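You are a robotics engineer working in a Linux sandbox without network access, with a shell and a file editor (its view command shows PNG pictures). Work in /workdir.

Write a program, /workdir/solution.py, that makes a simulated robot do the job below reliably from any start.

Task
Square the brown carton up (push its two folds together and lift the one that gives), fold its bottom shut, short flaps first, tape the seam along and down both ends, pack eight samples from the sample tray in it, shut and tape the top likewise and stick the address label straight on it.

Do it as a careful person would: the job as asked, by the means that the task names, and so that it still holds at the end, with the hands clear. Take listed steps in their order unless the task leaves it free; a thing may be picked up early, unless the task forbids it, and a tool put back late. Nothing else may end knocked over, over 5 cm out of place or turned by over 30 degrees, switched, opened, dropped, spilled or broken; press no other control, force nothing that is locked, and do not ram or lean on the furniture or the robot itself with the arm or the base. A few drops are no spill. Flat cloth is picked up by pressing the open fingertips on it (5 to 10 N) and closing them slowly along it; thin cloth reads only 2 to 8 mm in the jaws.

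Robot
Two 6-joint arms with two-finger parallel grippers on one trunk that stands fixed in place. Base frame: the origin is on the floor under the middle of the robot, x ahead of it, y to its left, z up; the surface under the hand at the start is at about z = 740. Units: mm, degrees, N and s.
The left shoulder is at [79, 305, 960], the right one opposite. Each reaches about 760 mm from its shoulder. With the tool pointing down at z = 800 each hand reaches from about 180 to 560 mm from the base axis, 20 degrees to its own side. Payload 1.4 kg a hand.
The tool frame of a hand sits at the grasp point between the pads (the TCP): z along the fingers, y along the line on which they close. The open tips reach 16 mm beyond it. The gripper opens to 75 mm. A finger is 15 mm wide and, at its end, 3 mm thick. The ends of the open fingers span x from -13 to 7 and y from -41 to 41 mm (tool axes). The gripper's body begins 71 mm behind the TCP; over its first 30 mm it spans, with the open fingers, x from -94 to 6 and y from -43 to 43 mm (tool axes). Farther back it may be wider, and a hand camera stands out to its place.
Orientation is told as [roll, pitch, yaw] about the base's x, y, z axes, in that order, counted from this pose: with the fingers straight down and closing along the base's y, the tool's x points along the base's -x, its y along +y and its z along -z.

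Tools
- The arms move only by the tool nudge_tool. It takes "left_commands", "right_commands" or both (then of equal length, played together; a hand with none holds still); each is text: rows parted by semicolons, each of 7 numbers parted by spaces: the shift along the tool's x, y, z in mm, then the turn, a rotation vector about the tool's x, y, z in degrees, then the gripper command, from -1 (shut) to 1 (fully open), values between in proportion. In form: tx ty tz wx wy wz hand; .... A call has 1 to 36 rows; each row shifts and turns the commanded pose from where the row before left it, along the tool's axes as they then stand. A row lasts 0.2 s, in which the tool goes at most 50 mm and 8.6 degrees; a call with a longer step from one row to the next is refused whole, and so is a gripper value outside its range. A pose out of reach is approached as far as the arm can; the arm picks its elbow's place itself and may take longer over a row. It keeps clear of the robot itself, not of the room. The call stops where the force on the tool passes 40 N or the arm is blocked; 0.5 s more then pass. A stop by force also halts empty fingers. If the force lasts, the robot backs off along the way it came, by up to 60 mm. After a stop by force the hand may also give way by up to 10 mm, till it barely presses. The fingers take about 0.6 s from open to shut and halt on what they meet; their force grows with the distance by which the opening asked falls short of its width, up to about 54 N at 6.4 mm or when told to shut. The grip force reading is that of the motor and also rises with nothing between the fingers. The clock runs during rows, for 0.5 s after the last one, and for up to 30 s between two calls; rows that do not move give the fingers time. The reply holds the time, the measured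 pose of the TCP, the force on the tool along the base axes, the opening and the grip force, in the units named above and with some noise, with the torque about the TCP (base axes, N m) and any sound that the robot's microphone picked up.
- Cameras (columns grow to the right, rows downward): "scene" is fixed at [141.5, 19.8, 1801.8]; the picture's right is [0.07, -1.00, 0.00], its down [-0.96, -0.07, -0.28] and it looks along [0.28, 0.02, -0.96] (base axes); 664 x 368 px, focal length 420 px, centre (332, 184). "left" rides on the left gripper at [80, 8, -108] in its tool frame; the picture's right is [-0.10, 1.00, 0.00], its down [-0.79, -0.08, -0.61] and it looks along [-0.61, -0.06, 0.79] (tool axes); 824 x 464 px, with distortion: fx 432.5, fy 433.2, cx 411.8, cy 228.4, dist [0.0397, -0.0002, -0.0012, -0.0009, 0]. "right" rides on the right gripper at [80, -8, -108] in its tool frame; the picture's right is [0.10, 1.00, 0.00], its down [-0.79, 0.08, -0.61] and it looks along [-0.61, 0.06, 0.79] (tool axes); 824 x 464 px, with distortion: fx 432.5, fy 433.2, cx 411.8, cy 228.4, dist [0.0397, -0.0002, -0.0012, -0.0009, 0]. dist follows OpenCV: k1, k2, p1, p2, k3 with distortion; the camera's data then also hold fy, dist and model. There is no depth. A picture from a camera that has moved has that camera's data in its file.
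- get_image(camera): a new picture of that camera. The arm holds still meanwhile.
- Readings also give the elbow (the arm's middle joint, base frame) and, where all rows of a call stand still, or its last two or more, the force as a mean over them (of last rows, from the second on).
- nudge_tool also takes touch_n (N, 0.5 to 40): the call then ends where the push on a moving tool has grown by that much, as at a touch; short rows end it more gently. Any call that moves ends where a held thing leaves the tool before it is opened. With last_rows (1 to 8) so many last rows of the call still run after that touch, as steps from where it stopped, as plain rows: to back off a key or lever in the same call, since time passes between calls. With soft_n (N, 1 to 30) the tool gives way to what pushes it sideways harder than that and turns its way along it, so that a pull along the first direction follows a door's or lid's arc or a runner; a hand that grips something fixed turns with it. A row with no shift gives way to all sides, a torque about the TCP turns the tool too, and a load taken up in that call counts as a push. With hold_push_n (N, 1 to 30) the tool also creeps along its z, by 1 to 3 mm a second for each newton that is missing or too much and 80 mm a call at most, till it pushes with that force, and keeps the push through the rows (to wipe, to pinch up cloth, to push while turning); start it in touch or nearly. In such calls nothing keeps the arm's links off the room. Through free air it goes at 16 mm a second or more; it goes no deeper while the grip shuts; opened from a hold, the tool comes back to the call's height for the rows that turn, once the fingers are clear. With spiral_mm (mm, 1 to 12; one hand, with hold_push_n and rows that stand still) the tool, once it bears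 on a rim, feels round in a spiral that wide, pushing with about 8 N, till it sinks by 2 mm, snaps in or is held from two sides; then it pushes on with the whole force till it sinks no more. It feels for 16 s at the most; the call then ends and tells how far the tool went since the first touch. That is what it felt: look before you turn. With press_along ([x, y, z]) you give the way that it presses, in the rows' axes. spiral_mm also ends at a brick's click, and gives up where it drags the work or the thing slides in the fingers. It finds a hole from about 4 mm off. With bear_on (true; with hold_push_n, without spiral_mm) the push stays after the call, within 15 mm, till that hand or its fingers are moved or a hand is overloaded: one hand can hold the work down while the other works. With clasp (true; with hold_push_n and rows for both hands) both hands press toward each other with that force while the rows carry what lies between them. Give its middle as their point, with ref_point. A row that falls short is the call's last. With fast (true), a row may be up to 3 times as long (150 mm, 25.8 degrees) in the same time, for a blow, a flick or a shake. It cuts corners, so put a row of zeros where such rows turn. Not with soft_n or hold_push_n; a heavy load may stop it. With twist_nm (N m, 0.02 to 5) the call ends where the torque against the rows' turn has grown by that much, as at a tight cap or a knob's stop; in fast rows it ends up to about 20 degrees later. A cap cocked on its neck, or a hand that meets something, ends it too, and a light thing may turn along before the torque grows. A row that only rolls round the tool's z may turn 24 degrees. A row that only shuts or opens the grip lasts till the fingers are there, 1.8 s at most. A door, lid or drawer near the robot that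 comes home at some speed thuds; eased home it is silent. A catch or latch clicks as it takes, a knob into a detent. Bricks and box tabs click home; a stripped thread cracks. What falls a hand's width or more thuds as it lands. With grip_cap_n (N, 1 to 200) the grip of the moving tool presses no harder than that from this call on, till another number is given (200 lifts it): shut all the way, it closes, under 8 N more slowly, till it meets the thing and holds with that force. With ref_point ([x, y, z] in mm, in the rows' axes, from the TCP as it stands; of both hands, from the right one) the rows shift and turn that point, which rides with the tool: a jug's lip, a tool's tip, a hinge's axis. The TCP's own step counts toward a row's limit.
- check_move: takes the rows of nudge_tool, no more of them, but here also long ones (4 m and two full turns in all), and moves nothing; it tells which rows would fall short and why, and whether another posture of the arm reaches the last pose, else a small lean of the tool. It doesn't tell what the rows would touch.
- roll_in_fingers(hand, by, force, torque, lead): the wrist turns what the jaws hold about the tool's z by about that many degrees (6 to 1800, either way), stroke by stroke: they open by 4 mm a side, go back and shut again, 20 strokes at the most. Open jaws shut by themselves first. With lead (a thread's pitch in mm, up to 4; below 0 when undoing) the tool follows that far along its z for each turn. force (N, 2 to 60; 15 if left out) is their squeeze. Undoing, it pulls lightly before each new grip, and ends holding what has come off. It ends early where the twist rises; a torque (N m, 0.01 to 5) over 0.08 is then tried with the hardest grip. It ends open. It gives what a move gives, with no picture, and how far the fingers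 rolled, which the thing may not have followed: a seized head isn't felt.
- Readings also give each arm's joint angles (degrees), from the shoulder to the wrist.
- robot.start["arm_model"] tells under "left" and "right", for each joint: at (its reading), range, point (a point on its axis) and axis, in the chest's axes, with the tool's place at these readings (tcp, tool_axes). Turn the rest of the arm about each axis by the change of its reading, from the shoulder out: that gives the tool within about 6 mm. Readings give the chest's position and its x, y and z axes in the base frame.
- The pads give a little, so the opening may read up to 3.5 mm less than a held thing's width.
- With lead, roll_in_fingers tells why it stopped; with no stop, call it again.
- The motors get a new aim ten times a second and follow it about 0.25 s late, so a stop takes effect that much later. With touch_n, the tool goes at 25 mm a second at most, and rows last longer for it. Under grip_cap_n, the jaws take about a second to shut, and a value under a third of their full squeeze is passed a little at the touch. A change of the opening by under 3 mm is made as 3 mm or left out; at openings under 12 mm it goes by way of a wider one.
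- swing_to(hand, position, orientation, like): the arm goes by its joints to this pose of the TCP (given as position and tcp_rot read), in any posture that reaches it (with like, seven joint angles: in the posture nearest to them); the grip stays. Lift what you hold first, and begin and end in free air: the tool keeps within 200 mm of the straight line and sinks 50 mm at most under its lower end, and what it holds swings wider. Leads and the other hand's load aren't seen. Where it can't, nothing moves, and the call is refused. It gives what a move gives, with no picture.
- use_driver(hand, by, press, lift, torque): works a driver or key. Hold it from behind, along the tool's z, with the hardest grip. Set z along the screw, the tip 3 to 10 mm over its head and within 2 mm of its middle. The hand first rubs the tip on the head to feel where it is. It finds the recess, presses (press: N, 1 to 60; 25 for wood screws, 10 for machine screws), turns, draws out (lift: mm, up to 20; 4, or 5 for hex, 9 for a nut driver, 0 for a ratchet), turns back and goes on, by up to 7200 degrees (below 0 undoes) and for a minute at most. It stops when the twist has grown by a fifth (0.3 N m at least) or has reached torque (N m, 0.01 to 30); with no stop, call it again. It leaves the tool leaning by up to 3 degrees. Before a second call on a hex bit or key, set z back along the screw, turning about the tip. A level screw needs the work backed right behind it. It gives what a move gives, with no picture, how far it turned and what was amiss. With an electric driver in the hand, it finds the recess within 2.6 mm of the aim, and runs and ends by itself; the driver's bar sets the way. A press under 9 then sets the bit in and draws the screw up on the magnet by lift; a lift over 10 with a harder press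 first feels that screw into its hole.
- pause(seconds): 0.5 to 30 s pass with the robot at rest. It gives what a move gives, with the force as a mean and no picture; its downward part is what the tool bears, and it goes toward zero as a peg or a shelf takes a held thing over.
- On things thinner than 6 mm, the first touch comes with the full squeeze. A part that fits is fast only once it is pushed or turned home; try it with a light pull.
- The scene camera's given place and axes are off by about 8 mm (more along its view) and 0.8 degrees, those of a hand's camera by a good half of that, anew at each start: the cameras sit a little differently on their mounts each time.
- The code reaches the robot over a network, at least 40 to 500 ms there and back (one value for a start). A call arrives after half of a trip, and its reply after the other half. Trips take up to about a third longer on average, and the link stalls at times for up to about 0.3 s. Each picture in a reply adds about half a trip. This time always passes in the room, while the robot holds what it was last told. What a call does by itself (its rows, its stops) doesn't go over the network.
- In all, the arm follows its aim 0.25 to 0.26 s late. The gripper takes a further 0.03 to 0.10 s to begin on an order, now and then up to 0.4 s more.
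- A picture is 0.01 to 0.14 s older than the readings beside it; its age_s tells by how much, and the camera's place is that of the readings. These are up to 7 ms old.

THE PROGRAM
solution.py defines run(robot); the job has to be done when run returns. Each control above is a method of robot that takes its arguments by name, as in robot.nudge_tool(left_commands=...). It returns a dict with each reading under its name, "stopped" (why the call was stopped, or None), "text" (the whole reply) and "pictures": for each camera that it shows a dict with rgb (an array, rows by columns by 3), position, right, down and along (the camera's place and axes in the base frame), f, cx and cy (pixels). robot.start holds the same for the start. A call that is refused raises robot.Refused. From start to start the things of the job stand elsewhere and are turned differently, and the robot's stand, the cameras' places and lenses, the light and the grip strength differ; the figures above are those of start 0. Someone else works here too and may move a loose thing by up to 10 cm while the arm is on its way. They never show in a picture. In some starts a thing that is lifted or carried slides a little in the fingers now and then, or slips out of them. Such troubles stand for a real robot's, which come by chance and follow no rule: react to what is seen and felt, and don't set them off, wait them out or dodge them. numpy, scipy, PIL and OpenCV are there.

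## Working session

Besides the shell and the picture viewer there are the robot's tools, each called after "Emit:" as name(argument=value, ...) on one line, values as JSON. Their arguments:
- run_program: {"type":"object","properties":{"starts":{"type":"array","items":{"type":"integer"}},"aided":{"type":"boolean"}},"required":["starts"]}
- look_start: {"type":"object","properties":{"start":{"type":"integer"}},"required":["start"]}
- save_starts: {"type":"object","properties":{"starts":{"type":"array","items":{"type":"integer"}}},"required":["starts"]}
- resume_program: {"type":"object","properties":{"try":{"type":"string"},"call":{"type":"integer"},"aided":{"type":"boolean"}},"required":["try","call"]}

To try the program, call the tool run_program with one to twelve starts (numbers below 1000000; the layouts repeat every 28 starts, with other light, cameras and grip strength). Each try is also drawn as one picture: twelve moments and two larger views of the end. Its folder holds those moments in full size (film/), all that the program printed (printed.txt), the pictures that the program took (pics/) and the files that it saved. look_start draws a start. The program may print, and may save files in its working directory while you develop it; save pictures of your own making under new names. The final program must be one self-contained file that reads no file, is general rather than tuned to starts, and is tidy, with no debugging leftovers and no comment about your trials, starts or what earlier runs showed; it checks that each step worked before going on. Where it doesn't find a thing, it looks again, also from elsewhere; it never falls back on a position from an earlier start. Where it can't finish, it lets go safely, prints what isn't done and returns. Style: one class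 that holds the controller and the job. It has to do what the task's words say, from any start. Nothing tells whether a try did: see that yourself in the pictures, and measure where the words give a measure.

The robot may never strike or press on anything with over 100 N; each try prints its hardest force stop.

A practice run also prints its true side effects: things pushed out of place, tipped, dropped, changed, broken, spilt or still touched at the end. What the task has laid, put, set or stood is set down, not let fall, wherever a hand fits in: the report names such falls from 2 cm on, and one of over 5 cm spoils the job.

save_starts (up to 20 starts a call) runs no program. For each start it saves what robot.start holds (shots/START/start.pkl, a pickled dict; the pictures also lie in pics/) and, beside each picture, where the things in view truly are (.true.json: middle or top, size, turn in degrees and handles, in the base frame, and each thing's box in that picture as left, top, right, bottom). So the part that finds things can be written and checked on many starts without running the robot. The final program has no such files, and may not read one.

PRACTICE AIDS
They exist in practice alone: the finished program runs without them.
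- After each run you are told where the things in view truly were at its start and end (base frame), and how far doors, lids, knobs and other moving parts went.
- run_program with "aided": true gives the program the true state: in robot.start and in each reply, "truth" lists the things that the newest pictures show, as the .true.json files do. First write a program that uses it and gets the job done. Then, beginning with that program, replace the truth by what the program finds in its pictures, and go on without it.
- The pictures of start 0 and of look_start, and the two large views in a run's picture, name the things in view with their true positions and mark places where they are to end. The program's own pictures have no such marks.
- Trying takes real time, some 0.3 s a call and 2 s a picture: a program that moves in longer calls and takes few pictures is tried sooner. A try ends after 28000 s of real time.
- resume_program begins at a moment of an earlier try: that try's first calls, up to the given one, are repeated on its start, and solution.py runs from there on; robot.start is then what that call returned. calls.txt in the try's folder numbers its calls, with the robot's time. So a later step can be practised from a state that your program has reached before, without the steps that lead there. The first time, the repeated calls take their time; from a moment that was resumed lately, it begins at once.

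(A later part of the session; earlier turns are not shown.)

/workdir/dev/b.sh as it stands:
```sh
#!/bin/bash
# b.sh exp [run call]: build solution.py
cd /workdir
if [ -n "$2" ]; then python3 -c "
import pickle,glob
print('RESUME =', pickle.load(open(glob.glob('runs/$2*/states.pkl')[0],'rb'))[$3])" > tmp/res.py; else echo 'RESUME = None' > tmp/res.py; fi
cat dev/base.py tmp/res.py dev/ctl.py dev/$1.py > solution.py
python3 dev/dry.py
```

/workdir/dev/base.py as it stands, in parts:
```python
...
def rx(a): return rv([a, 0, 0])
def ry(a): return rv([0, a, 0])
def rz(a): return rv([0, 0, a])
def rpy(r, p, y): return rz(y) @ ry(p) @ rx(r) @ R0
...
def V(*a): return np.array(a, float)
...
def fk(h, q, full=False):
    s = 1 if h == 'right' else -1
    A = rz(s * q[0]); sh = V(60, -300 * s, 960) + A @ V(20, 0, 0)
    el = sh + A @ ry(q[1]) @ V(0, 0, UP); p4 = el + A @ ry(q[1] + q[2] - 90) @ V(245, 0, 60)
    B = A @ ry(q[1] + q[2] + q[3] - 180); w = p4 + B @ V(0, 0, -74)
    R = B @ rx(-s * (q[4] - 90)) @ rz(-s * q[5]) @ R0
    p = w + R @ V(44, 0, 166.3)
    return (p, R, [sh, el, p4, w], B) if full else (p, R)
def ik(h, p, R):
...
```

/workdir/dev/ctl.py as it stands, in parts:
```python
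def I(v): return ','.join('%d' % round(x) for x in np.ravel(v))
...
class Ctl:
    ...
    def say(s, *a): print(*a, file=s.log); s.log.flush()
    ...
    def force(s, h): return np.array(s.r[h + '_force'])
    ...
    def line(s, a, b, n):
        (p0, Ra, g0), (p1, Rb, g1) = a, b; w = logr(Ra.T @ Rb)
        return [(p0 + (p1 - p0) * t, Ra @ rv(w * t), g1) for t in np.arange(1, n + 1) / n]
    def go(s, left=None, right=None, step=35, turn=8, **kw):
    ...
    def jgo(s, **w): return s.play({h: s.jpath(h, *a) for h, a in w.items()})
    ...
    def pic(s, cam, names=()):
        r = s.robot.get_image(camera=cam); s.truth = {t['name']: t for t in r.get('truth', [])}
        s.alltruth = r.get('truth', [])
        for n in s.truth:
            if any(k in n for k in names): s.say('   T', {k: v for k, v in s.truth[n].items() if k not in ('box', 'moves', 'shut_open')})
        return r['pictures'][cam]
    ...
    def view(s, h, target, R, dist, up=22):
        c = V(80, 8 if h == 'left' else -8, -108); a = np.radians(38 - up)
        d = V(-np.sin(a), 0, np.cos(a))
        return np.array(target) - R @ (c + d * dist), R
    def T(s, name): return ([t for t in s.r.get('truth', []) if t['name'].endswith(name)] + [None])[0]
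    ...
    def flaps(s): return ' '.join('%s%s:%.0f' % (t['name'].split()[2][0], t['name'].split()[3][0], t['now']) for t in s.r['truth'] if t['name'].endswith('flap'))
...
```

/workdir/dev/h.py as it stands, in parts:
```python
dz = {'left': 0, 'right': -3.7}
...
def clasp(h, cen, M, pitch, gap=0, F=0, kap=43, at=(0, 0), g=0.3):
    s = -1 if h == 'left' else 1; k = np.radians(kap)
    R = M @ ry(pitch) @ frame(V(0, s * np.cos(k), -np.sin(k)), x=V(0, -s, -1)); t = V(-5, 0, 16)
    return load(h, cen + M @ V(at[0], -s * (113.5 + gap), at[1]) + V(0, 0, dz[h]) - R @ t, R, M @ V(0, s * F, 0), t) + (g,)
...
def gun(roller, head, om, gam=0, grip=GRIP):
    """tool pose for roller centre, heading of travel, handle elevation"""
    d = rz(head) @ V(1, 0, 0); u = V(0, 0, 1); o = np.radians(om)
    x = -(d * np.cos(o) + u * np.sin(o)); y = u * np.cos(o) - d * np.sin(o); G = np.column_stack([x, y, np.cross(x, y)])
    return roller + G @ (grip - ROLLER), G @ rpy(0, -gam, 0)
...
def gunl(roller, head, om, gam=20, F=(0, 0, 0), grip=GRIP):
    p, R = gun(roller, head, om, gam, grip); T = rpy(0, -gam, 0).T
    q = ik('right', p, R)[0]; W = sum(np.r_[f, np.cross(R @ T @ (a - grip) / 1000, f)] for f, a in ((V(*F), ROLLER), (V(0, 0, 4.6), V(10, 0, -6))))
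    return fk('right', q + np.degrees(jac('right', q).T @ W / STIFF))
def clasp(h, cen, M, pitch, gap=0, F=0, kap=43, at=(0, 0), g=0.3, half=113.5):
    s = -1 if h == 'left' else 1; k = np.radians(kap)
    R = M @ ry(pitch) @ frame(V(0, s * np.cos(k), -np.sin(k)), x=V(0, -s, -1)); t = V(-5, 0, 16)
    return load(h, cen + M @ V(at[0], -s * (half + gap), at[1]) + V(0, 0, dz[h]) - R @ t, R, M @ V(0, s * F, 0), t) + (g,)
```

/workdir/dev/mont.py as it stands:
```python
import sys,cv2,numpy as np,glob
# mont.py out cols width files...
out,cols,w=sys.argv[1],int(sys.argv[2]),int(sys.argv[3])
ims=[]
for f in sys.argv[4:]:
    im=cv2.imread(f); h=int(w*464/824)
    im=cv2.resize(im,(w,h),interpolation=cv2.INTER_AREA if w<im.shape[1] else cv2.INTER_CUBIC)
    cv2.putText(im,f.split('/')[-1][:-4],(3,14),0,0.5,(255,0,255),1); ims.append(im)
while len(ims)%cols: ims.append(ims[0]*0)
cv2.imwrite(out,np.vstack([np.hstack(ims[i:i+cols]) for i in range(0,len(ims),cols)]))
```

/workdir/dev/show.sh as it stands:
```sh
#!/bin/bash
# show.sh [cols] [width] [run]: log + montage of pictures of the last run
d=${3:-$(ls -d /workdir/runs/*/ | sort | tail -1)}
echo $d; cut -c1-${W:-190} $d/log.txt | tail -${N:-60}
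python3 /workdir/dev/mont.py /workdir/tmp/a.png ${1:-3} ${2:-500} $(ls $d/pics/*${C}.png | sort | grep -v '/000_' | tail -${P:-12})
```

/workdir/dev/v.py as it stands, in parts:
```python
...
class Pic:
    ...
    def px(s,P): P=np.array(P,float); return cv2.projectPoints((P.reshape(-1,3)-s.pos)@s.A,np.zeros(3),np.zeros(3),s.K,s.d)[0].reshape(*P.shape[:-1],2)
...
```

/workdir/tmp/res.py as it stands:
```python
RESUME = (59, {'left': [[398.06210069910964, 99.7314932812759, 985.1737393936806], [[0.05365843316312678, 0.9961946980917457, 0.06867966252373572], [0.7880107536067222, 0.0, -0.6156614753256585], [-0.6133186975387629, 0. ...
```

```bash
cd /workdir; cat > tmp/f1.py <<'EOF'
exec(open('dev/base.py').read()); exec(open('dev/h.py').read()); dz['right']=0
def pin(C, hd, sg, th, back=0, be=72, s0=-87, r=40):
    M = rz(hd); A = M @ rx(sg * th); R = A @ rpy(0, -be, 0)
    return C + M @ V(s0, sg * 75, 0) + A @ V(0, sg * 1.7, r) - R @ V(0, 0, 16 + back), R
for z in (927,855):
  for hd in (5,12,20):
    print('z',z,'hd',hd,'  cells: far/top/near/hold/pinch')
    for y in (-70,-45,-20,5):
        row=[]
        for x in (420,440,460,480):
            C=V(x,y,z); M=rz(hd)
            G=lambda s,zz,om,F=(0,0,0): ik('right',*gunl(C+M@V(s,0,zz+3.5),180+hd,om,15,M@V(*F)))[1] if ik('right',*gun(C+M@V(s,0,zz+3.5),180+hd,om,15))[1]>0 else -9
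            RL=M@rpy(0,-30,0)
            row.append('%3d/%3d/%3d/%3d/%3d'%(min(G(140,-45,66),G(126,-50,68,(-9,0,0)),G(126,0,66,(-9,0,2)),G(145,30,55)), G(110,12,60,(-3,0,-10)), min(G(-135,0,40),G(-125,-45,38,(7,0,-1)),G(-155,-45,50)), min(ik('left',C+M@V(-70,0,h)-RL@V(5,0,16),RL)[1] for h in (70,-13)), ik('right',*pin(C,hd,1,40,28))[1]))
        print('  y%4d'%y,*row,sep=' | ')
EOF
python3 tmp/f1.py
```

```text
z 927 hd 5   cells: far/top/near/hold/pinch
  y -70 |   5/ 12/ -9/  4/  5 |   5/ 13/ -9/  0/  6 |   5/ 14/ -9/ -5/  8 |   1/ 15/  1/-10/ 10
  y -45 |   1/  4/ -9/ 10/  9 |   3/  5/ -9/  9/ 10 |   4/  6/ -9/  7/ 12 |   5/  7/ -9/  1/ 14
  y -20 |  -4/ -1/ -9/ 15/ 14 |  -3/  0/ -9/ 14/ 15 |  -2/  0/ -9/ 13/ 16 |  -1/  1/ -9/ 11/ 18
  y   5 |  -9/ -9/ -9/ 19/ 19 |  -9/ -9/ -9/ 18/ 20 |  -9/ -3/ -9/ 18/ 21 |  -6/ -2/ -9/ 17/ 23
z 927 hd 12   cells: far/top/near/hold/pinch
  y -70 |  -1/ 15/  3/-11/  0 |  -9/ 10/  3/ -9/  1 |  -9/  3/  3/-14/  3 |  -9/ -9/  3/-21/  5
  y -45 |   5/ 15/  1/  2/  3 |   2/ 15/  4/  0/  5 |  -9/ 15/  7/ -8/  7 |  -9/  3/  7/ -8/  9
  y -20 |   5/ 12/ -9/  8/  7 |   5/ 14/ -9/  7/  9 |  -9/ 15/  3/  5/ 11 |  -9/  8/  6/  1/ 13
  y   5 |   2/  5/ -9/ 13/ 12 |   4/  7/ -9/ 12/ 13 |  -9/  8/  2/ 11/ 15 |  -9/ 10/  5/  9/ 17
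z 927 hd 20   cells: far/top/near/hold/pinch
  y -70 |  -9/ -9/ -9/-16/ -3 |  -9/ -9/ -9/-22/ -1 |  -9/ -9/ -9/-28/  0 |  -9/ -9/ -9/-34/  3
  y -45 |  -9/ -9/ -9/-15/  0 |  -9/ -9/ -9/-13/  1 |  -9/ -9/ -9/-15/  3 |  -9/ -9/ -9/-21/  6
  y -20 |  -9/  3/  2/ -1/  2 |  -9/ -9/  2/ -4/  4 |  -9/ -9/  1/-12/  6 |  -9/ -9/  1/-10/  9
  y   5 |  -9/ 15/  7/  4/  6 |  -9/  2/  6/  3/  8 |  -9/ -9/  5/  1/ 10 |  -9/ -9/  4/ -2/ 13
z 855 hd 5   cells: far/top/near/hold/pinch
  y -70 |   5/ 12/ -9/ 24/ -3 |   5/ 13/ -9/ 23/ -1 |   5/ 14/ -9/ 21/  0 |   5/ 15/ -9/ 14/  3
  y -45 |   1/  4/ -9/ 29/  2 |   3/  5/ -9/ 28/  3 |   4/  6/ -9/ 27/  5 |   5/  7/ -9/ 26/  8
  y -20 |  -4/ -1/ -9/ 32/  7 |  -3/  0/ -9/ 32/  9 |  -2/  0/ -9/ 31/ 10 |  -1/  1/ -9/ 30/ 13
  y   5 |  -9/ -9/ -9/ 35/ 13 |  -9/ -9/ -9/ 35/ 14 |  -9/ -3/ -9/ 35/ 16 |  -6/ -2/ -9/ 34/ 18
z 855 hd 12   cells: far/top/near/hold/pinch
  y -70 |   5/ 15/ -9/ 16/ -9 |   5/ 15/  2/ 15/ -7 |   1/ 15/  3/  9/ -4 |  -9/ 15/  3/  3/ -1
  y -45 |   5/ 15/ -9/ 22/ -4 |   5/ 15/ -9/ 21/ -2 |   5/ 15/ -9/ 20/  0 |  -9/ 15/ -9/ 16/  2
  y -20 |   5/ 12/ -9/ 26/  0 |   5/ 14/ -9/ 26/  2 |   5/ 15/ -9/ 25/  4 |   2/ 15/ -9/ 24/  7
  y   5 |   2/  5/ -9/ 30/  5 |   4/  7/ -9/ 29/  7 |   6/  8/ -9/ 29/  9 |   4/ 10/ -9/ 28/ 12
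z 855 hd 20   cells: far/top/near/hold/pinch
  y -70 |  -9/ -9/ -9/  5/-14 |  -9/ -9/ -9/  1/-11 |  -9/ -9/ -9/ -4/ -7 |  -9/ -9/ -9/-10/ -4
  y -45 |  -9/  7/ -9/ 13/-10 |  -9/  0/ -9/ 11/ -7 |  -9/ -9/ -9/  9/ -4 |  -9/ -9/ -9/  2/  0
  y -20 |   2/ 15/  2/ 18/ -5 |  -9/ 14/  2/ 17/ -2 |  -9/  4/  1/ 16/  0 |  -9/ -9/  1/ 14/  2
  y   5 |   5/ 15/ -9/ 22/  0 |  -9/ 15/ -9/ 22/  1 |  -9/ 12/  5/ 21/  4 |  -9/ -9/  4/ 20/  7
```

```bash
cd /workdir
(cat dev/h.py; cat <<'EOF'
def run(robot):
    c = Ctl(robot); HS = ('left', 'right'); c.quiet = True
    def st():
        t = c.T('inside'); w = c.T('brown carton'); c.say(c.robot.n, t and I(t['top']), t and t['yaw'], w and (I(w['centre']), w['yaw'], w.get('tilt')), 'F', I(c.force('left')), I(c.force('right')))
    def both(ws, **k): c.go(**{h: [clasp(h, V(*w[0]), rz(w[1]), *w[2:], half=78.5) for w in ws] for h in HS}, **k); st()
    C = V(424, -41, 866); D = V(455, -30, 0)
    c.jgo(**{h: clasp(h, C, rz(18), -50, 40, half=78.5) for h in HS}); c.pic('scene')
    both([(C, 18, -50, 0), (C, 18, -50, 0, 4)], step=8)
    both([(D + V(0, 0, 872), 0, -50, 0, 4), (D + V(0, 0, 866), 0, -50, 0, 4), (D + V(0, 0, 866), 0, -50, 12)], step=8)
    for z0, z1, zm in ((866, 853.5, 925), (853.5, 804, 885)):
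        both([(D + V(0, 0, z0), 0, -66, 20), (D + V(0, 0, z0), 0, -66, 0), (D + V(0, 0, z0), 0, -66, 0, 6)], step=8)
        both([(D + V(0, 0, zm), 0, a, 0, 6) for a in np.linspace(-66, -20, 6)], step=15); c.pic('scene')
        both([(D + V(0, 0, z), 0, a, 0, 6) for a, z in zip(np.linspace(-20, 24, 6), zm + (z1 + 12 - zm) * np.linspace(0, 1, 6) ** 2)], step=15)
        both([(D + V(0, 0, z1 - 4), 0, 24, 0, 6)], step=5)
        both([(D + V(0, 0, z1 - 2), 0, 24, 0), (D + V(0, 0, z1), 0, 24, 20)], step=5); c.pic('scene'); c.pic('left')
        if z0 > 860: both([(D + V(0, 0, z1), 0, a, 20) for a in np.linspace(24, -66, 8)])
EOF
) > dev/e20.py; dev/b.sh e20 044 161
```

```text
dry ok
```

Emit:
resume_program(try="044_start25", call=161, aided=true)

```text
start 25: the program ran to its end; ended at 395 s after 21 calls; force stops 0; side effects: none; picture: runs/052_start25/film.png
truly, at the start (base frame, mm): brown carton middle [400.0, -1.0, 742.0], turned -90.0 degrees; sample middle [501.0, 221.0, 768.0], turned 72.0 degrees; brown carton inside top [350.0, -1.0, 818.0], turned -90.0 degrees; sample middle [457.0, 327.0, 768.0], turned 68.0 degrees; sample middle [383.0, 354.0, 768.0], turned 82.0 degrees; sample middle [575.0, 195.0, 768.0], turned 58.0 degrees; sample middle [355.0, 275.0, 768.0], turned 75.0 degrees; sample middle [428.0, 248.0, 768.0], turned 61.0 degrees; sample middle [530.0, 300.0, 768.0], turned 79.0 degrees; sample middle [603.0, 274.0, 768.0], turned 65.0 degrees; address label middle [435.0, -514.0, 820.0], turned -90.0 degrees; brown carton front bottom flap middle [306.0, -1.0, 742.0], turned to 0.0 degrees (shut 90.0, open 0.0); brown carton left bottom flap middle [310.0, 34.0, 748.0], turned to 0.0 degrees (shut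 90.0, open 0.0); brown carton back bottom flap middle [306.0, -151.0, 751.0], turned to 0.0 degrees (shut 90.0, open 0.0); brown carton left wall middle [400.0, 34.0, 748.0], turned to 2.0 degrees (shut 90.0, open 0.0); sample tray middle [479.0, 274.0, 746.0], turned 70.0 degrees
truly, at the end (base frame, mm): brown carton middle [460.0, 47.0, 797.0], turned 0.0 degrees; sample middle [501.0, 221.0, 768.0], turned 72.0 degrees; brown carton inside top [461.0, -30.0, 748.0], turned 0.0 degrees; sample middle [383.0, 354.0, 768.0], turned 82.0 degrees; sample middle [530.0, 300.0, 768.0], turned 79.0 degrees; sample middle [603.0, 274.0, 768.0], turned 65.0 degrees; address label middle [435.0, -514.0, 820.0], turned -90.0 degrees; brown carton back wall middle [467.0, -107.0, 797.0], turned to 92.6 degrees (shut 90.0, open 0.0); brown carton back top flap middle [467.0, -106.0, 891.0], turned to 1.4 degrees (shut 90.0, open 0.0); brown carton front top flap middle [460.0, 46.0, 891.0], turned to 1.4 degrees (shut 90.0, open 0.0); brown carton front bottom flap middle [461.0, 9.0, 742.0], turned to 90.3 degrees (shut 90.0, open 0.0); brown carton back bottom flap middle [467.0, -68.0, 742.0], turned to 90.3 degrees (shut 90.0, open 0.0); brown carton left bottom flap middle [390.0, -28.0, 746.0], turned to 90.0 degrees (shut 90.0, open 0.0); brown carton right bottom flap middle [538.0, -31.0, 746.0], turned to 90.0 degrees (shut 90.0, open 0.0); brown carton left wall middle [352.0, -30.0, 797.0], turned to 87.4 degrees (shut 90.0, open 0.0); brown carton right wall middle [576.0, -30.0, 797.0], turned to 87.4 degrees (shut 90.0, open 0.0)
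truly, parts that move: brown carton front bottom flap turns from 90 (shut) to 0 (open) degrees: 0 at the start, 0 to 90.4 on the way, 90.3 at the end; brown carton left bottom flap turns from 90 (shut) to 0 (open) degrees: 0 at the start, 0 to 92.3 on the way, 90 at the end; brown carton back bottom flap turns from 90 (shut) to 0 (open) degrees: 0 at the start, 0 to 90.4 on the way, 90.3 at the end; brown carton left wall turns from 90 (shut) to 0 (open) degrees: 2 at the start, 2 to 87.4 on the way, 87.4 at the end; brown carton right bottom flap turns from 90 (shut) to 0 (open) degrees: 92.9 at the start, 90 to 92.9 on the way, 90 at the end; brown carton back wall turns from 90 (shut) to 0 (open) degrees: 92.6 at the start, 92.6 to 92.6 on the way, 92.6 at the end; brown carton back top flap turns from 90 (shut) to 0 (open) degrees: 0.6 at the start, -1.6 to 14.4 on the way, 1.4 at the end; brown carton front top flap turns from 90 (shut) to 0 (open) degrees: 1.7 at the start, -1.1 to 11.9 on the way, 1.4 at the end
```

```bash
cd /workdir; W=150 dev/show.sh 3 560
```

```text
/workdir/runs/052_start25/
164 430,-42,921 -161.0 ('405,30,871', -161.0, 90) F -10,30,10 6,-28,5
165 458,-26,921 -178.0 ('455,50,871', -178.0, 90) F 1,-1,-1 0,0,1
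166 466,-28,921 179.0 ('468,48,872', 179.0, 90) F 0,22,2 0,-23,2
167 496,-30,953 175.0 ('459,45,915', 175.0, 86) F -3,16,-2 -3,-15,1
169 None None ('460,44,858', 52.0, 87) F -4,15,-2 -4,-15,0
170 None None ('460,45,855', 39.0, 88) F -3,15,7 -1,-18,7
171 None None ('458,49,854', -85.0, 93) F 2,0,0 0,0,0
174 None None ('458,49,854', -86.0, 93) F 1,0,1 1,-1,2
175 None None ('465,50,854', -81.0, 91) F -1,12,-1 0,-13,0
176 None None ('459,49,882', 0.0, 91) F -2,11,-1 -2,-9,0
178 None None ('466,48,805', 0.0, 90) F -4,9,0 -4,-9,0
179 None None ('461,48,797', 0.0, 90) F 0,10,1 -4,-10,3
180 None None ('460,47,797', 0.0, 90) F 2,-1,-2 -1,0,0
```

View /workdir/tmp/a.png

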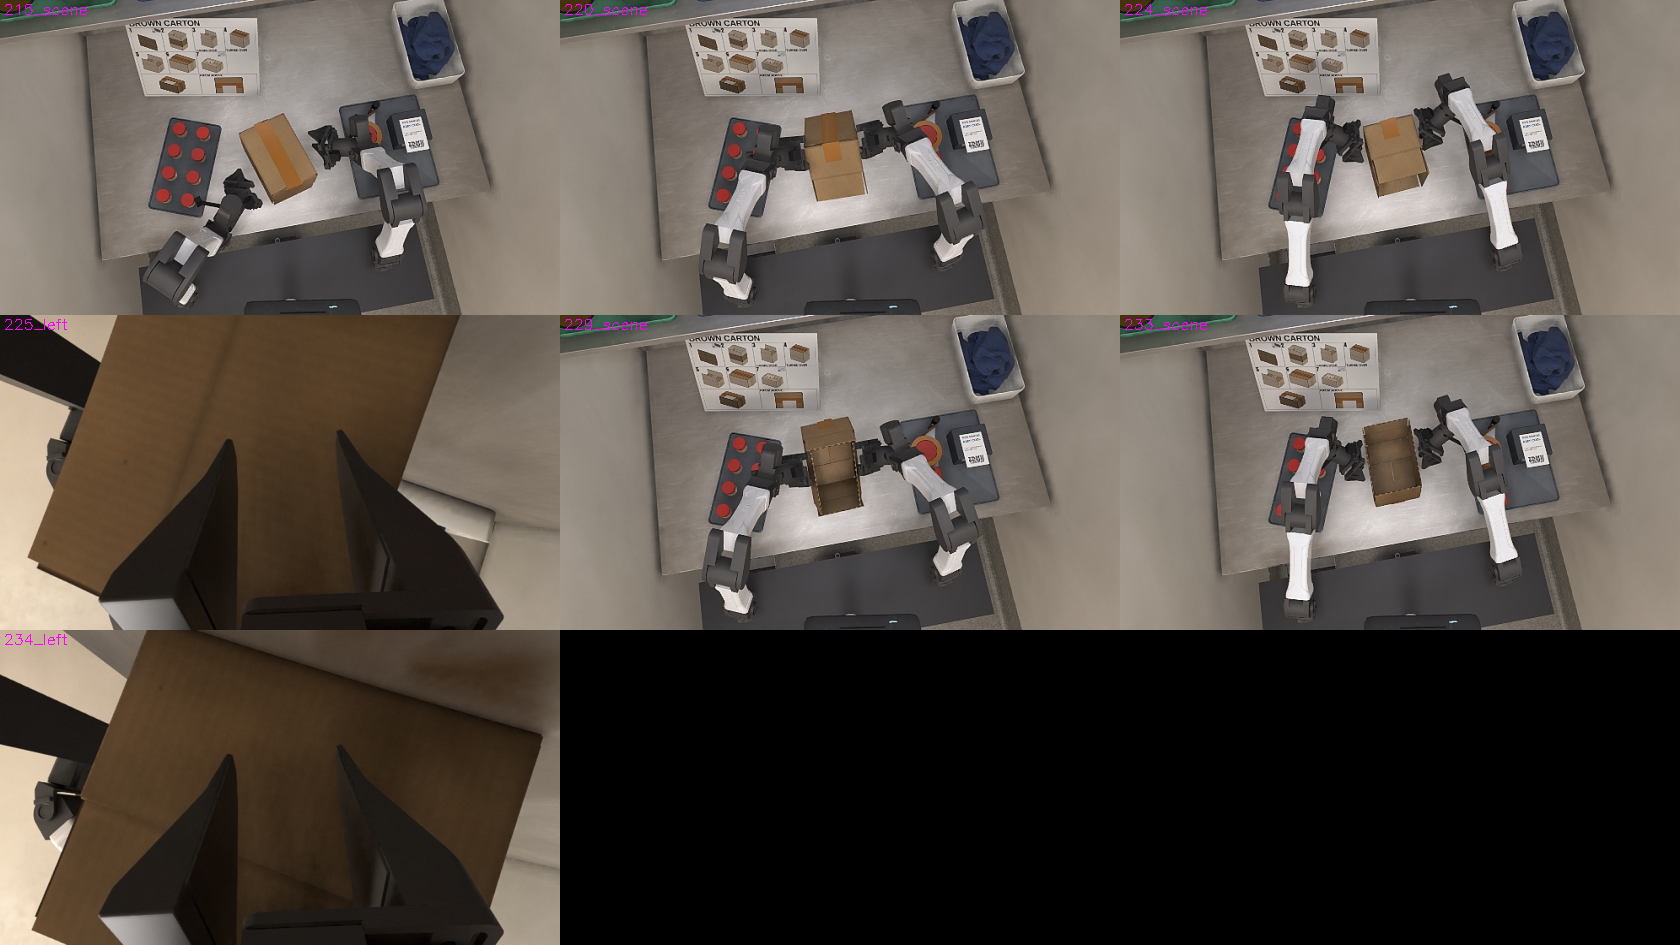

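```bash
cd /workdir
(cat dev/h.py; cat <<'EOF'
def pin(C, hd, sg, th, g=-1, back=0, down=0, be=30, s0=0, r=30):
    M = rz(hd); A = M @ rx(sg * th); R = A @ rpy(0, -be, 0)
    return C + M @ V(s0, sg * 75, dz['right'] - down) + A @ V(0, sg * 1.7, r) - R @ V(0, 0, 16 + back), R, g
def run(robot):
    c = Ctl(robot); HS = ('left', 'right'); c.quiet = True
    C0, C = V(464, -30, 853.5), V(400, 30, 853.5); M = rz(52)
    def st(tag=''):
        t = c.T('inside'); js = [(M.T @ (j['centre'] - C * V(1, 1, 0)), j.get('tilt')) for j in c.r.get('truth', []) if j['name'] == 'sample']
        c.say(c.robot.n, tag, t and I(t['top']), t and t['yaw'], c.flaps(), 'F', I(c.force('left')), c.r['left_grip_width'], *['%s/%s' % (I(p), a) for p, a in js if abs(p[1]) < 80])
    c.go(**{h: (c.cmd[h][0] + V(-20, 20 if h == 'left' else -20, 0), ry(-30) @ c.cmd[h][1]) for h in HS}); c.go(**{h: (c.cmd[h][0] + V(0, 0, 160),) for h in HS})
    c.jgo(left=(V(330, 330, 1000), rpy(0, -10, 0)), right=pin(C0, 0, -1, 0, 0, 80)); c.pic('scene')
    c.go(right=pin(C0, 0, -1, 0, 0)); c.go(right=pin(C0, 0, -1, 0), grip_cap_n=30)
    c.go(right=[pin(C0 + t * (C - C0), 52 * t, -1, 0, down=-1) for t in np.linspace(0, 1, 10)])
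    c.go(right=[pin(C, 52, -1, 0, 0)] * 3 + [pin(C, 52, -1, 0, 0, 90)]); c.jgo(right=(V(330, -300, 1000), rpy(0, -10, 0))); c.pic('scene'); st()
    jars = [V(*j) for j in ((603, 274), (575, 195), (530, 300), (501, 221), (457, 327), (428, 248), (383, 354), (355, 275))]
    c.jgo(right=(*c.view('right', C + V(0, 0, 20), rpy(0, -25, 70), 330, 14), 1))
    T = V(0, 0, 16); w = lambda mm: mm / 37.5 - 1
    slots = [(e, tau, a, b, y, ro) for tau, a, b in ((35, 74, 84), (12, 27, 37)) for e in (1, -1) for y, ro in ((-36, 10), (24, 0))]
    for k, (j, (e, tau, a, b, y, ro)) in enumerate(zip(jars, slots)):
        az = np.degrees(np.arctan2(j[1] - 300, j[0] - 60)); R = rpy(0, -tau, az); off = rpy(0, -tau, 0).T @ V(3, 0, 0)
        G = lambda z, g: (V(*j, z) + R @ (off - T), R, g)
        c.jgo(left=G(850, w(64))); c.go(left=G(766, w(64)), step=15); c.go(left=G(766, -1), grip_cap_n=25); c.go(left=G(850, -1))
        def P(s, z, g, y=y, ro=ro): R = M @ rx(-ro) @ rpy(0, -tau, 0 if e > 0 else 180); return C * V(1, 1, 0) + M @ V(e * s, y, z) + R @ (off - T), R, g
        c.jgo(left=P(a, 975, -1, 170, 12)); c.go(left=P(a, 965, -1, y / 2, 12)); c.pic('scene'); st('above')
        c.go(left=[P(a, 840, -1), P(a, 773, -1)], step=12); st('down')
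        c.go(left=[P(b, 773, -1), P(b, 768, -1)], step=4); st('slid')
        if k in (0, 3, 4, 7): c.pic('right'); c.pic('left')
        c.go(left=[P(b, 768, w(53))] * 3 + [P(b - 3, 800, w(53)), P(a, 840, w(53)), P(a, 950, w(53), y / 2, 12), P(a, 975, w(53), 170, 12)], step=15); st('out')
    c.jgo(left=(V(330, 330, 1000), rpy(0, -10, 0))); c.jgo(right=(*c.view('right', C - V(0, 0, 60), rpy(0, 5, 52), 290, 18), 1)); c.pic('right'); c.r = c.robot.pause(seconds=0.5); st()
EOF
) > dev/e21.py; dev/b.sh e21 052 182
```

```text
DRY FAIL RuntimeError('UNREACH right 6/11 [374.  -22.3 988.1] [ 3.6 -5.5 57.6] [ 41.2  44.5  40.   91.2  85.  -16.4] -3.2') [219]
```

```bash
cd /workdir; sed -i 's/rpy(0, 5, 52), 290, 18/rpy(0, -15, 45), 290, 12/' dev/e21.py; dev/b.sh e21 052 182
```

```text
dry ok
```

Emit:
resume_program(try="052_start25", call=182, aided=true)

```text
start 25: the program ran to its end; ended at 638 s after 103 calls; force stops 3, the hardest at 60 N; side effects: fs pot7 was dropped, not set down; fs pot6 was dropped, not set down; sample was let fall 21 cm into its place; sample was let fall 17 cm into its place; picture: runs/053_start25/film.png
truly, at the start (base frame, mm): brown carton middle [400.0, -1.0, 742.0], turned -90.0 degrees; sample middle [501.0, 221.0, 768.0], turned 72.0 degrees; brown carton inside top [350.0, -1.0, 818.0], turned -90.0 degrees; sample middle [457.0, 327.0, 768.0], turned 68.0 degrees; sample middle [383.0, 354.0, 768.0], turned 82.0 degrees; sample middle [575.0, 195.0, 768.0], turned 58.0 degrees; sample middle [355.0, 275.0, 768.0], turned 75.0 degrees; sample middle [428.0, 248.0, 768.0], turned 61.0 degrees; sample middle [530.0, 300.0, 768.0], turned 79.0 degrees; sample middle [603.0, 274.0, 768.0], turned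 65.0 degrees; address label middle [435.0, -514.0, 820.0], turned -90.0 degrees; brown carton front bottom flap middle [306.0, -1.0, 742.0], turned to 0.0 degrees (shut 90.0, open 0.0); brown carton left bottom flap middle [310.0, 34.0, 748.0], turned to 0.0 degrees (shut 90.0, open 0.0); brown carton back bottom flap middle [306.0, -151.0, 751.0], turned to 0.0 degrees (shut 90.0, open 0.0); brown carton left wall middle [400.0, 34.0, 748.0], turned to 2.0 degrees (shut 90.0, open 0.0); sample tray middle [479.0, 274.0, 746.0], turned 70.0 degrees
truly, at the end (base frame, mm): brown carton middle [621.0, 6.0, 803.0], turned 158.0 degrees; brown carton inside top [648.0, 80.0, 756.0], turned 158.0 degrees; sample middle [579.0, 274.0, 767.0], turned 107.0 degrees; sample middle [332.0, -23.0, 761.0], turned 51.0 degrees; sample middle [449.0, 31.0, 763.0], turned 116.0 degrees; sample middle [403.0, 59.0, 763.0], turned 96.0 degrees; sample middle [475.0, -41.0, 763.0], turned 135.0 degrees; sample middle [421.0, -25.0, 763.0], turned 149.0 degrees; sample middle [531.0, 299.0, 768.0], turned 88.0 degrees; address label middle [435.0, -514.0, 820.0], turned -90.0 degrees; brown carton right top flap middle [547.0, 115.0, 901.0], turned to 2.0 degrees (shut 90.0, open 0.0); brown carton right wall middle [543.0, 120.0, 811.0], turned to 87.4 degrees (shut 90.0, open 0.0); brown carton front top flap middle [624.0, 2.0, 896.0], turned to 0.8 degrees (shut 90.0, open 0.0); sample tray middle [479.0, 275.0, 746.0], turned 70.0 degrees; brown carton right bottom flap middle [577.0, 110.0, 757.0], turned to 89.9 degrees (shut 90.0, open 0.0); brown carton front bottom flap middle [633.0, 44.0, 748.0], turned to 90.2 degrees (shut 90.0, open 0.0)
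truly, parts that move: brown carton front bottom flap turns from 90 (shut) to 0 (open) degrees: 0 at the start, 0 to 90.4 on the way, 90.2 at the end; brown carton left bottom flap turns from 90 (shut) to 0 (open) degrees: 0 at the start, 0 to 91 on the way, 90 at the end; brown carton back bottom flap turns from 90 (shut) to 0 (open) degrees: 0 at the start, 0 to 90.4 on the way, 90.2 at the end; brown carton left wall turns from 90 (shut) to 0 (open) degrees: 2 at the start, 2 to 87.4 on the way, 87.4 at the end; brown carton right bottom flap turns from 90 (shut) to 0 (open) degrees: 92.9 at the start, 89.9 to 92.9 on the way, 89.9 at the end; brown carton back wall turns from 90 (shut) to 0 (open) degrees: 92.6 at the start, 92.6 to 92.6 on the way, 92.6 at the end; brown carton back top flap turns from 90 (shut) to 0 (open) degrees: 0.6 at the start, -6.5 to 14.4 on the way, -1 at the end; brown carton front top flap turns from 90 (shut) to 0 (open) degrees: 1.7 at the start, -1.1 to 11.9 on the way, 0.8 at the end
```

```bash
cd /workdir; d=$(ls -d runs/*/ | sort | tail -1); sed -E 's/ [a-z]b:9[0-9]//g' $d/log.txt | cut -c1-210; python3 dev/mont.py tmp/a.png 3 560 $(ls $d/pics/*.png | grep -v scene | grep -v /000_ | tail -9)
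```

```text
192  403,24,748 51.0 lt:1 ft:1 rt:0 F 1,0,0 48.4 213,38,768/0 238,-36,768/0 293,64,768/0 317,-10,768/0
200 above 402,22,748 51.0 rt:0 bt:-0 ft:1 lt:1 F -2,3,-2 43.9 72,-16,965/11 238,-36,768/0 293,64,768/0 213,38,768/0
201 down 405,28,748 50.0 bt:-0 F 0,0,1 43.9 238,-36,768/0 293,64,768/0 213,38,768/0
202 slid 408,35,748 49.0 bt:-0 F -3,2,3 43.9 238,-36,768/0 293,64,768/0 213,38,768/0
205 out 408,35,748 49.0 ft:1 lt:1 bt:-1 rt:-2 F 1,-1,0 52.9 81,-37,770/0 238,-36,768/0 293,64,768/0 213,38,768/0
212 above 517,5,808 139.0 rt:-9 bt:-1 ft:-0 F -2,2,-2 3.0 88,-17,830/3 277,13,768/0 293,64,768/0 213,39,768/0
#213 l 435,105,907 -5,-42,55 e 12,7,120 3,-7,0 F -3,-1,6 w3 stopped in row 11 (left hand): the force on the tool passed its limit at 42 N (the reading
213 down 513,13,748 138.0 rt:-4 bt:-1 ft:-0 F -3,-1,6 3.0 94,-10,770/0 277,13,768/0 293,64,768/0 213,39,768/0
#214 l 447,124,893 -5,-50,54 e 18,18,112 10,-12,-1 F -3,-1,9 w3 stopped in row 15 (left hand): the force on the tool passed its limit at 43 N (the reading
214 slid 516,24,751 137.0 rt:-2 bt:-1 ft:-0 F -3,-1,9 3.0 106,-6,772/2 277,13,768/0 293,64,768/0 213,39,768/0
#215 l 444,128,887 -1,-51,50 e 138,-62,-101 19,-1,-1 F -1,-1,10 w53 stopped in row 4 (left hand): the force on the tool passed its limit at 60 N (the readings
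215 out 514,27,758 136.0 rt:-2 bt:-0 ft:-0 F -1,-1,10 52.6 108,-2,772/5 277,13,768/0 293,64,768/0 213,39,768/0
222 above 553,70,759 -179.0 rt:-2 ft:1 bt:-1 F -2,2,-1 0.0 107,10,772/6 267,31,768/0 294,64,770/7 222,42,768/0
223 down None None rt:-4 ft:1 F -5,1,29 0.0 90,26,779/6 267,31,768/0 294,64,770/7 222,42,768/0
224 slid None None rt:-4 ft:1 F -5,0,31 0.0 83,30,785/10 267,31,768/0 294,64,770/7 222,42,768/0
225 out None None rt:0 ft:1 bt:-1 F 2,-1,1 52.8 74,53,778/4 267,31,768/0 294,64,770/7 222,42,768/0
232 above 640,83,756 155.0 rt:2 ft:1 F -2,1,-1 47.5 218,-58,785/4 302,9,767/86 -65,15,973/73 293,62,768/0
233 down 640,83,756 155.0 rt:2 ft:1 F 0,0,0 47.5 218,-58,785/4 302,9,767/86 293,62,768/0
234 slid 640,83,756 155.0 rt:2 ft:1 F -1,2,0 47.5 218,-58,785/4 302,9,767/86 293,62,768/0
237 out 640,83,756 155.0 ft:1 rt:2 F 1,0,1 52.5 218,-58,785/4 302,9,767/86 -84,21,761/87 293,62,768/0
244 above 640,83,756 155.0 rt:2 ft:1 bt:-1 F -3,3,-1 41.9 218,-58,785/4 302,9,767/86 -84,21,761/87 29,-11,978/10 293,62,768/0
245 down 642,82,756 156.0 rt:2 ft:1 F -1,0,1 41.9 217,-59,785/4 302,9,767/86 -84,21,761/87 24,-34,788/8 293,62,768/0
246 slid 644,81,756 156.0 rt:2 ft:1 F -3,2,0 41.9 218,-61,785/4 302,9,767/86 -84,21,761/87 32,-35,782/8 293,62,768/0
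249 out 648,80,756 158.0 rt:2 ft:1 F 1,-2,1 52.9 216,-64,784/4 302,9,767/86 -84,21,761/87 31,-36,763/0 293,62,768/0
256 above 648,80,756 158.0 rt:2 ft:1 bt:-1 F -2,1,-2 42.8 216,-64,784/4 302,9,767/86 -84,21,761/87 31,-36,763/0 26,15,971/10 293,62,768/0
257 down 648,80,756 158.0 rt:2 F 0,-1,0 42.8 216,-64,784/4 302,9,767/86 -84,21,761/87 31,-36,763/0 20,20,782/3 293,62,768/0
258 slid 648,80,756 158.0 rt:2 F 0,-1,0 42.6 216,-64,784/4 302,9,767/86 -84,21,761/87 31,-36,763/0 28,19,777/3 293,62,768/0
259 out 648,80,756 158.0 rt:2 ft:1 F 1,-1,0 52.6 216,-64,784/4 302,9,767/86 -84,21,761/87 31,-38,763/0 25,15,763/0 293,62,768/0
#265 l 392,2,980 13,-14,-130 e -3,2,-1 -2,0,1 F -2,2,-1 w42 left  SHORT row 6 (row 6: the arm would meet the other arm; short by 7.0 mm and 0.0 degree
266 above 648,80,756 158.0 rt:2 ft:1 bt:-1 F -2,2,-1 41.9 216,-64,784/4 302,9,767/86 -84,21,761/87 31,-38,763/0 25,15,763/0 -31,-9,981/15 293,62,768/0
#267 l 392,2,978 13,-14,-130 e -18,14,190 -3,-1,1 F 0,0,1 w42 left  SHORT row 1 (row 1: the arm would meet the other arm; short by 10.0 mm and 0.0 degre
267 down 648,80,756 158.0 rt:2 ft:1 bt:-1 F 0,0,1 41.9 216,-64,784/4 302,9,767/86 -84,21,761/87 31,-38,763/0 25,15,763/0 -32,-8,980/15 293,62,768/0
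#268 l 392,2,977 13,-14,-130 e -9,16,141 -2,-1,1 F -1,0,-1 w42 left  SHORT row 1 (row 1: the arm would meet the other arm; short by 3.0 mm and 0.0 degree
268 slid 648,80,756 158.0 rt:2 ft:1 bt:-1 F -1,0,-1 41.9 216,-64,784/4 302,9,767/86 -84,21,761/87 31,-38,763/0 25,15,763/0 -31,-9,979/15 293,62,768/0
#269 l 392,1,978 13,-14,-130 e 65,-52,1 -2,1,1 F 0,0,0 w53 left  SHORT row 1 (row 1: the arm would meet the other arm; short by 14.0 mm and 0.0 degre heard: thud, thud
269 out 648,80,756 158.0 rt:2 ft:1 bt:-1 F 0,0,0 52.9 216,-64,784/4 302,9,767/86 -84,21,761/87 31,-38,763/0 25,15,763/0 293,62,768/0
276 above 648,80,756 158.0 rt:2 ft:1 bt:-1 F -3,3,-3 43.0 216,-64,784/4 302,9,767/86 -84,21,761/87 31,-38,763/0 25,15,763/0 -22,15,967/12 293,62,768/0
#277 l 372,19,981 12,-12,-130 e 7,-5,192 -7,-10,0 F -3,2,-2 w43 left  SHORT row 1 (row 1: the arm would meet the other arm; short by 11.0 mm and 1.0 degre
277 down 648,80,756 158.0 rt:2 ft:1 bt:-1 F -3,2,-2 43.0 216,-64,784/4 302,9,767/86 -84,21,761/87 31,-38,763/0 25,15,763/0 -22,15,967/12 293,62,768/0
#278 l 371,19,980 12,-12,-130 e 9,2,140 -5,-7,0 F 0,-1,0 w43 left  SHORT row 1 (row 1: the arm would meet the other arm; short by 3.0 mm and 0.0 degree
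278 slid 648,80,756 158.0 rt:2 ft:1 bt:-1 F 0,-1,0 43.0 216,-64,784/4 302,9,767/86 -84,21,761/87 31,-38,763/0 25,15,763/0 -22,15,966/12 293,62,768/0
#281 l 372,18,980 12,-12,-131 e 69,-53,1 0,0,0 F -2,3,-1 w53 left  SHORT row 1 (row 1: the arm would meet the other arm; short by 15.0 mm and 1.0 degre heard: thud
281 out 648,80,756 158.0 rt:2 ft:1 bt:-1 F -2,3,-1 53.1 302,9,767/86 -84,21,761/87 31,-38,763/0 25,15,763/0 -23,-45,795/143 293,62,768/0
285  648,80,756 158.0 rt:2 ft:1 F 1,0,-1 53.1 302,9,767/86 -84,21,761/87 31,-38,763/0 25,15,763/0 -30,-50,763/180 293,62,768/0
```

View /workdir/tmp/a.png

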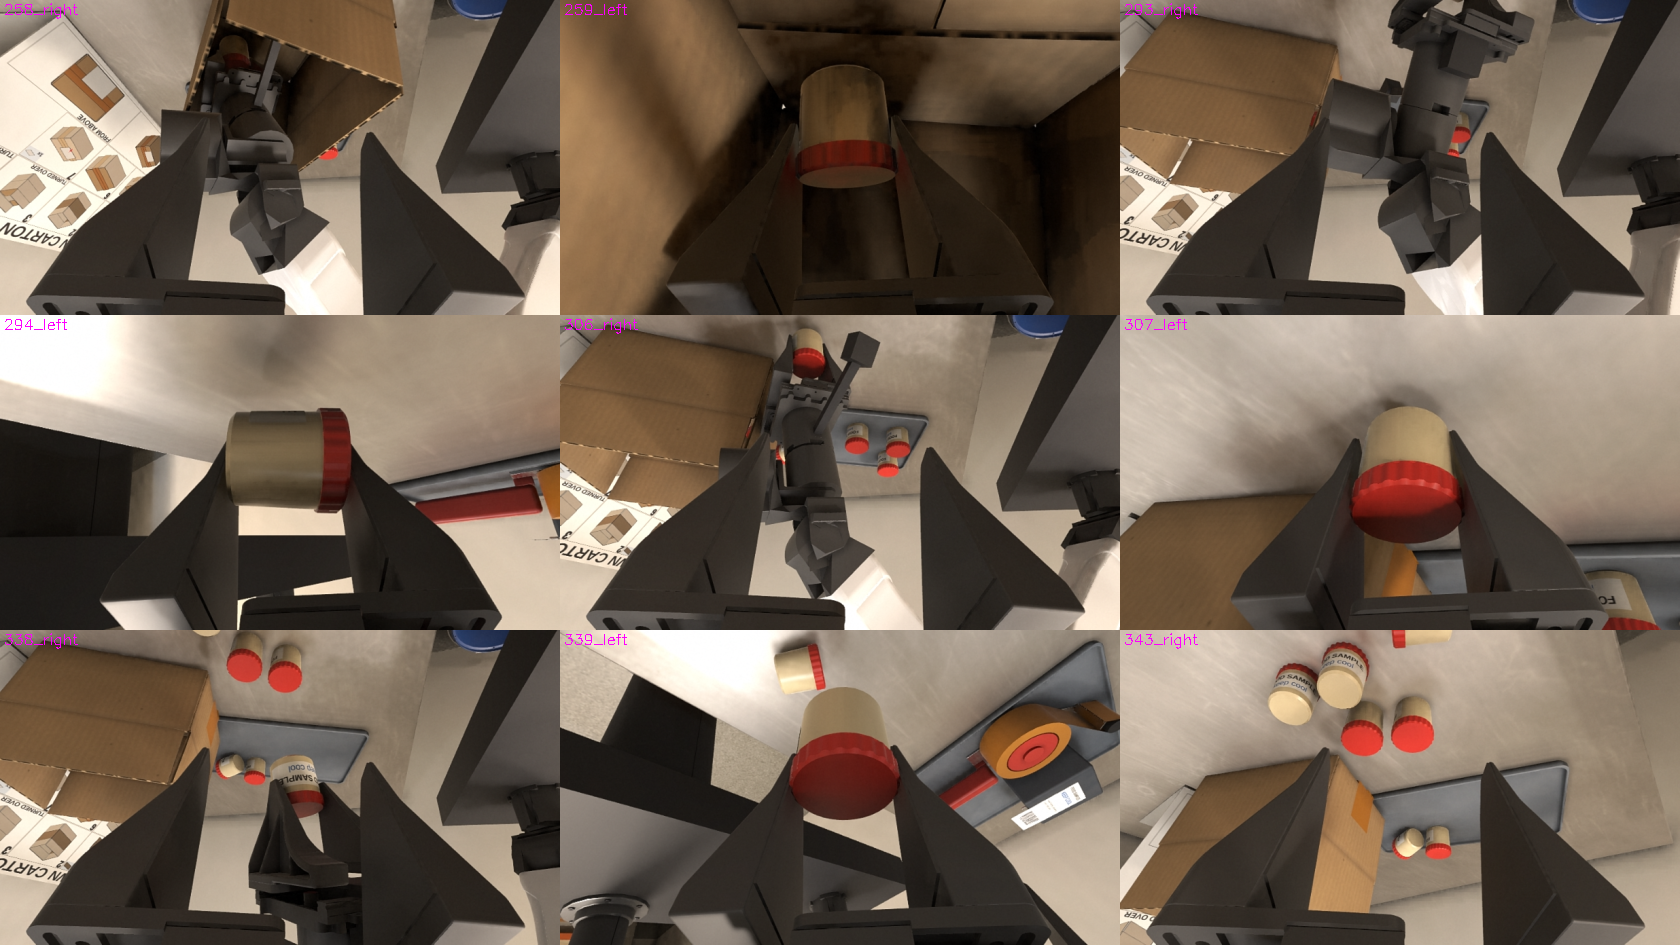

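```bash
cd /workdir
cat dev/v.py; cat runs/053_start25/pics/306_right.json | head -c 600; sed -n '243,250p' runs/053_start25/calls.txt | cut -c1-150
```

```text
exec(open('/workdir/dev/base.py').read())
import json, glob, re
MT=pickle.load(open('/workdir/dev/mounts.pkl','rb'))
class Pic:
    def __init__(s,fn):
        s.im=cv2.imread(fn); j=s.j=json.load(open(fn[:-4]+'.json')); h=fn[:-4].split('_')[-1]; st=int(re.search(r'start(\d+)',fn).group(1))
        s.pos=np.array(j['position']); s.A=np.column_stack([j[k] for k in('right','down','along')])
        s.K=np.array([[j['f'],0,j['cx']-.5],[0,j.get('fy',j['f']),j['cy']-.5],[0,0,1]]); s.d=np.array(j.get('dist',[0.]*5))
        if h!='scene':
            s0=pickle.load(open(f'/workdir/shots/{st}/start.pkl','rb')); c=s0['pictures'][h]; R=rpy(*s0[h+'_tcp_rot'])
            mp=R.T@(np.array(c['position'])-s0[h+'_position']); mR=R.T@np.column_stack([c[k] for k in('right','down','along')])
            R=s.A@mR.T; dq,tp,tR=MT[st,h]; s.p,s.R=fk(h,ik(h,s.pos-R@mp,R)[0]+dq); s.pos=s.p+s.R@tp; s.A=s.R@tR
    def px(s,P): P=np.array(P,float); return cv2.projectPoints((P.reshape(-1,3)-s.pos)@s.A,np.zeros(3),np.zeros(3),s.K,s.d)[0].reshape(*P.shape[:-1],2)
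    def ray(s,u): return unit(s.A@np.r_[cv2.undistortPoints(np.array([[u]],float),s.K,s.d).ravel(),1])
    def at(s,u,z): r=s.ray(u); return s.pos+r*(z-s.pos[2])/r[2]
    def top(s,x0,x1,y0,y1,z,k=2):
        X,Y=np.meshgrid(np.arange(x0,x1,1/k),np.arange(y1,y0,-1/k)); u=s.px(np.dstack([X,Y,0*X+z])).astype(np.float32)
        return cv2.remap(s.im,u[...,0],u[...,1],cv2.INTER_LINEAR)
def tri(*obs):
    A=sum(np.eye(3)-np.outer(p.ray(u),p.ray(u)) for p,u in obs); b=sum((np.eye(3)-np.outer(p.ray(u),p.ray(u)))@p.pos for p,u in obs)
    X=np.linalg.solve(A,b); return X,[round(float(np.linalg.norm(p.px(X)-u)),1) for p,u in obs]
{"position": [311.6, -200.1, 1095.9], "right": [-0.955, 0.2808, -0.0961], "down": [0.0526, 0.4787, 0.8764], "along": [0.2921, 0.8318, -0.4719], "f": 432.5, "cx": 411.8, "cy": 228.4, "fy": 433.2, "dist": [0.0397, -0.0002, -0.0012, -0.0009, 0], "model": "radial", "age_s": 0.042}243 549.0 s nudge_tool
244 549.2 s get_image
245 553.4 s nudge_tool
246 555.1 s nudge_tool
247 555.3 s get_image
248 555.6 s get_image
249 562.6 s nudge_tool
250 565.8 s nudge_tool
```

```bash
cd /workdir; cat > tmp/f2.py <<'EOF'
exec(open('dev/v.py').read()); import itertools
def box(im,P,o,A,lo,hi,col,k,off):
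    c=np.array(list(itertools.product(*zip(lo,hi)))); u=(P.px(o+c@A.T)+.5-off)*k
    for i in range(8):
        for b in (1,2,4):
            if not i&b: cv2.line(im,tuple(int(x) for x in u[i]),tuple(int(x) for x in u[i|b]),col,1,cv2.LINE_AA)
out=[]
for a,b,x0 in (('053_start25/pics/306_right','053_start25/pics/307_left',200),('053_start25/pics/293_right','053_start25/pics/294_left',270),('053_start25/pics/258_right','053_start25/pics/259_left',200)):
    P,Q=Pic('runs/'+a+'.png'),Pic('runs/'+b+'.png'); k=2; off=V(x0,0)
    im=cv2.resize((255*(P.im[:,x0:x0+330]/255.)**.55).astype(np.uint8),None,fx=k,fy=k,interpolation=cv2.INTER_CUBIC)
    p,R,(sh,el,p4,w),B=fk('left',ik('left',Q.p,Q.R)[0],True)
    box(im,P,p,R,(-94,-43,-101),(6,43,-71),(0,255,0),k,off); box(im,P,p,R,(-74,-30,-140),(-14,30,-101),(0,255,255),k,off)
    box(im,P,p,R,(76,-6,-134),(104,22,-106),(255,0,255),k,off); box(im,P,w,B,(35,-30,-30),(95,30,30),(255,255,0),k,off)
    out.append(im)
cv2.imwrite('tmp/a.png',np.hstack(out))
EOF
python3 tmp/f2.py
```

```text
(no output)
```

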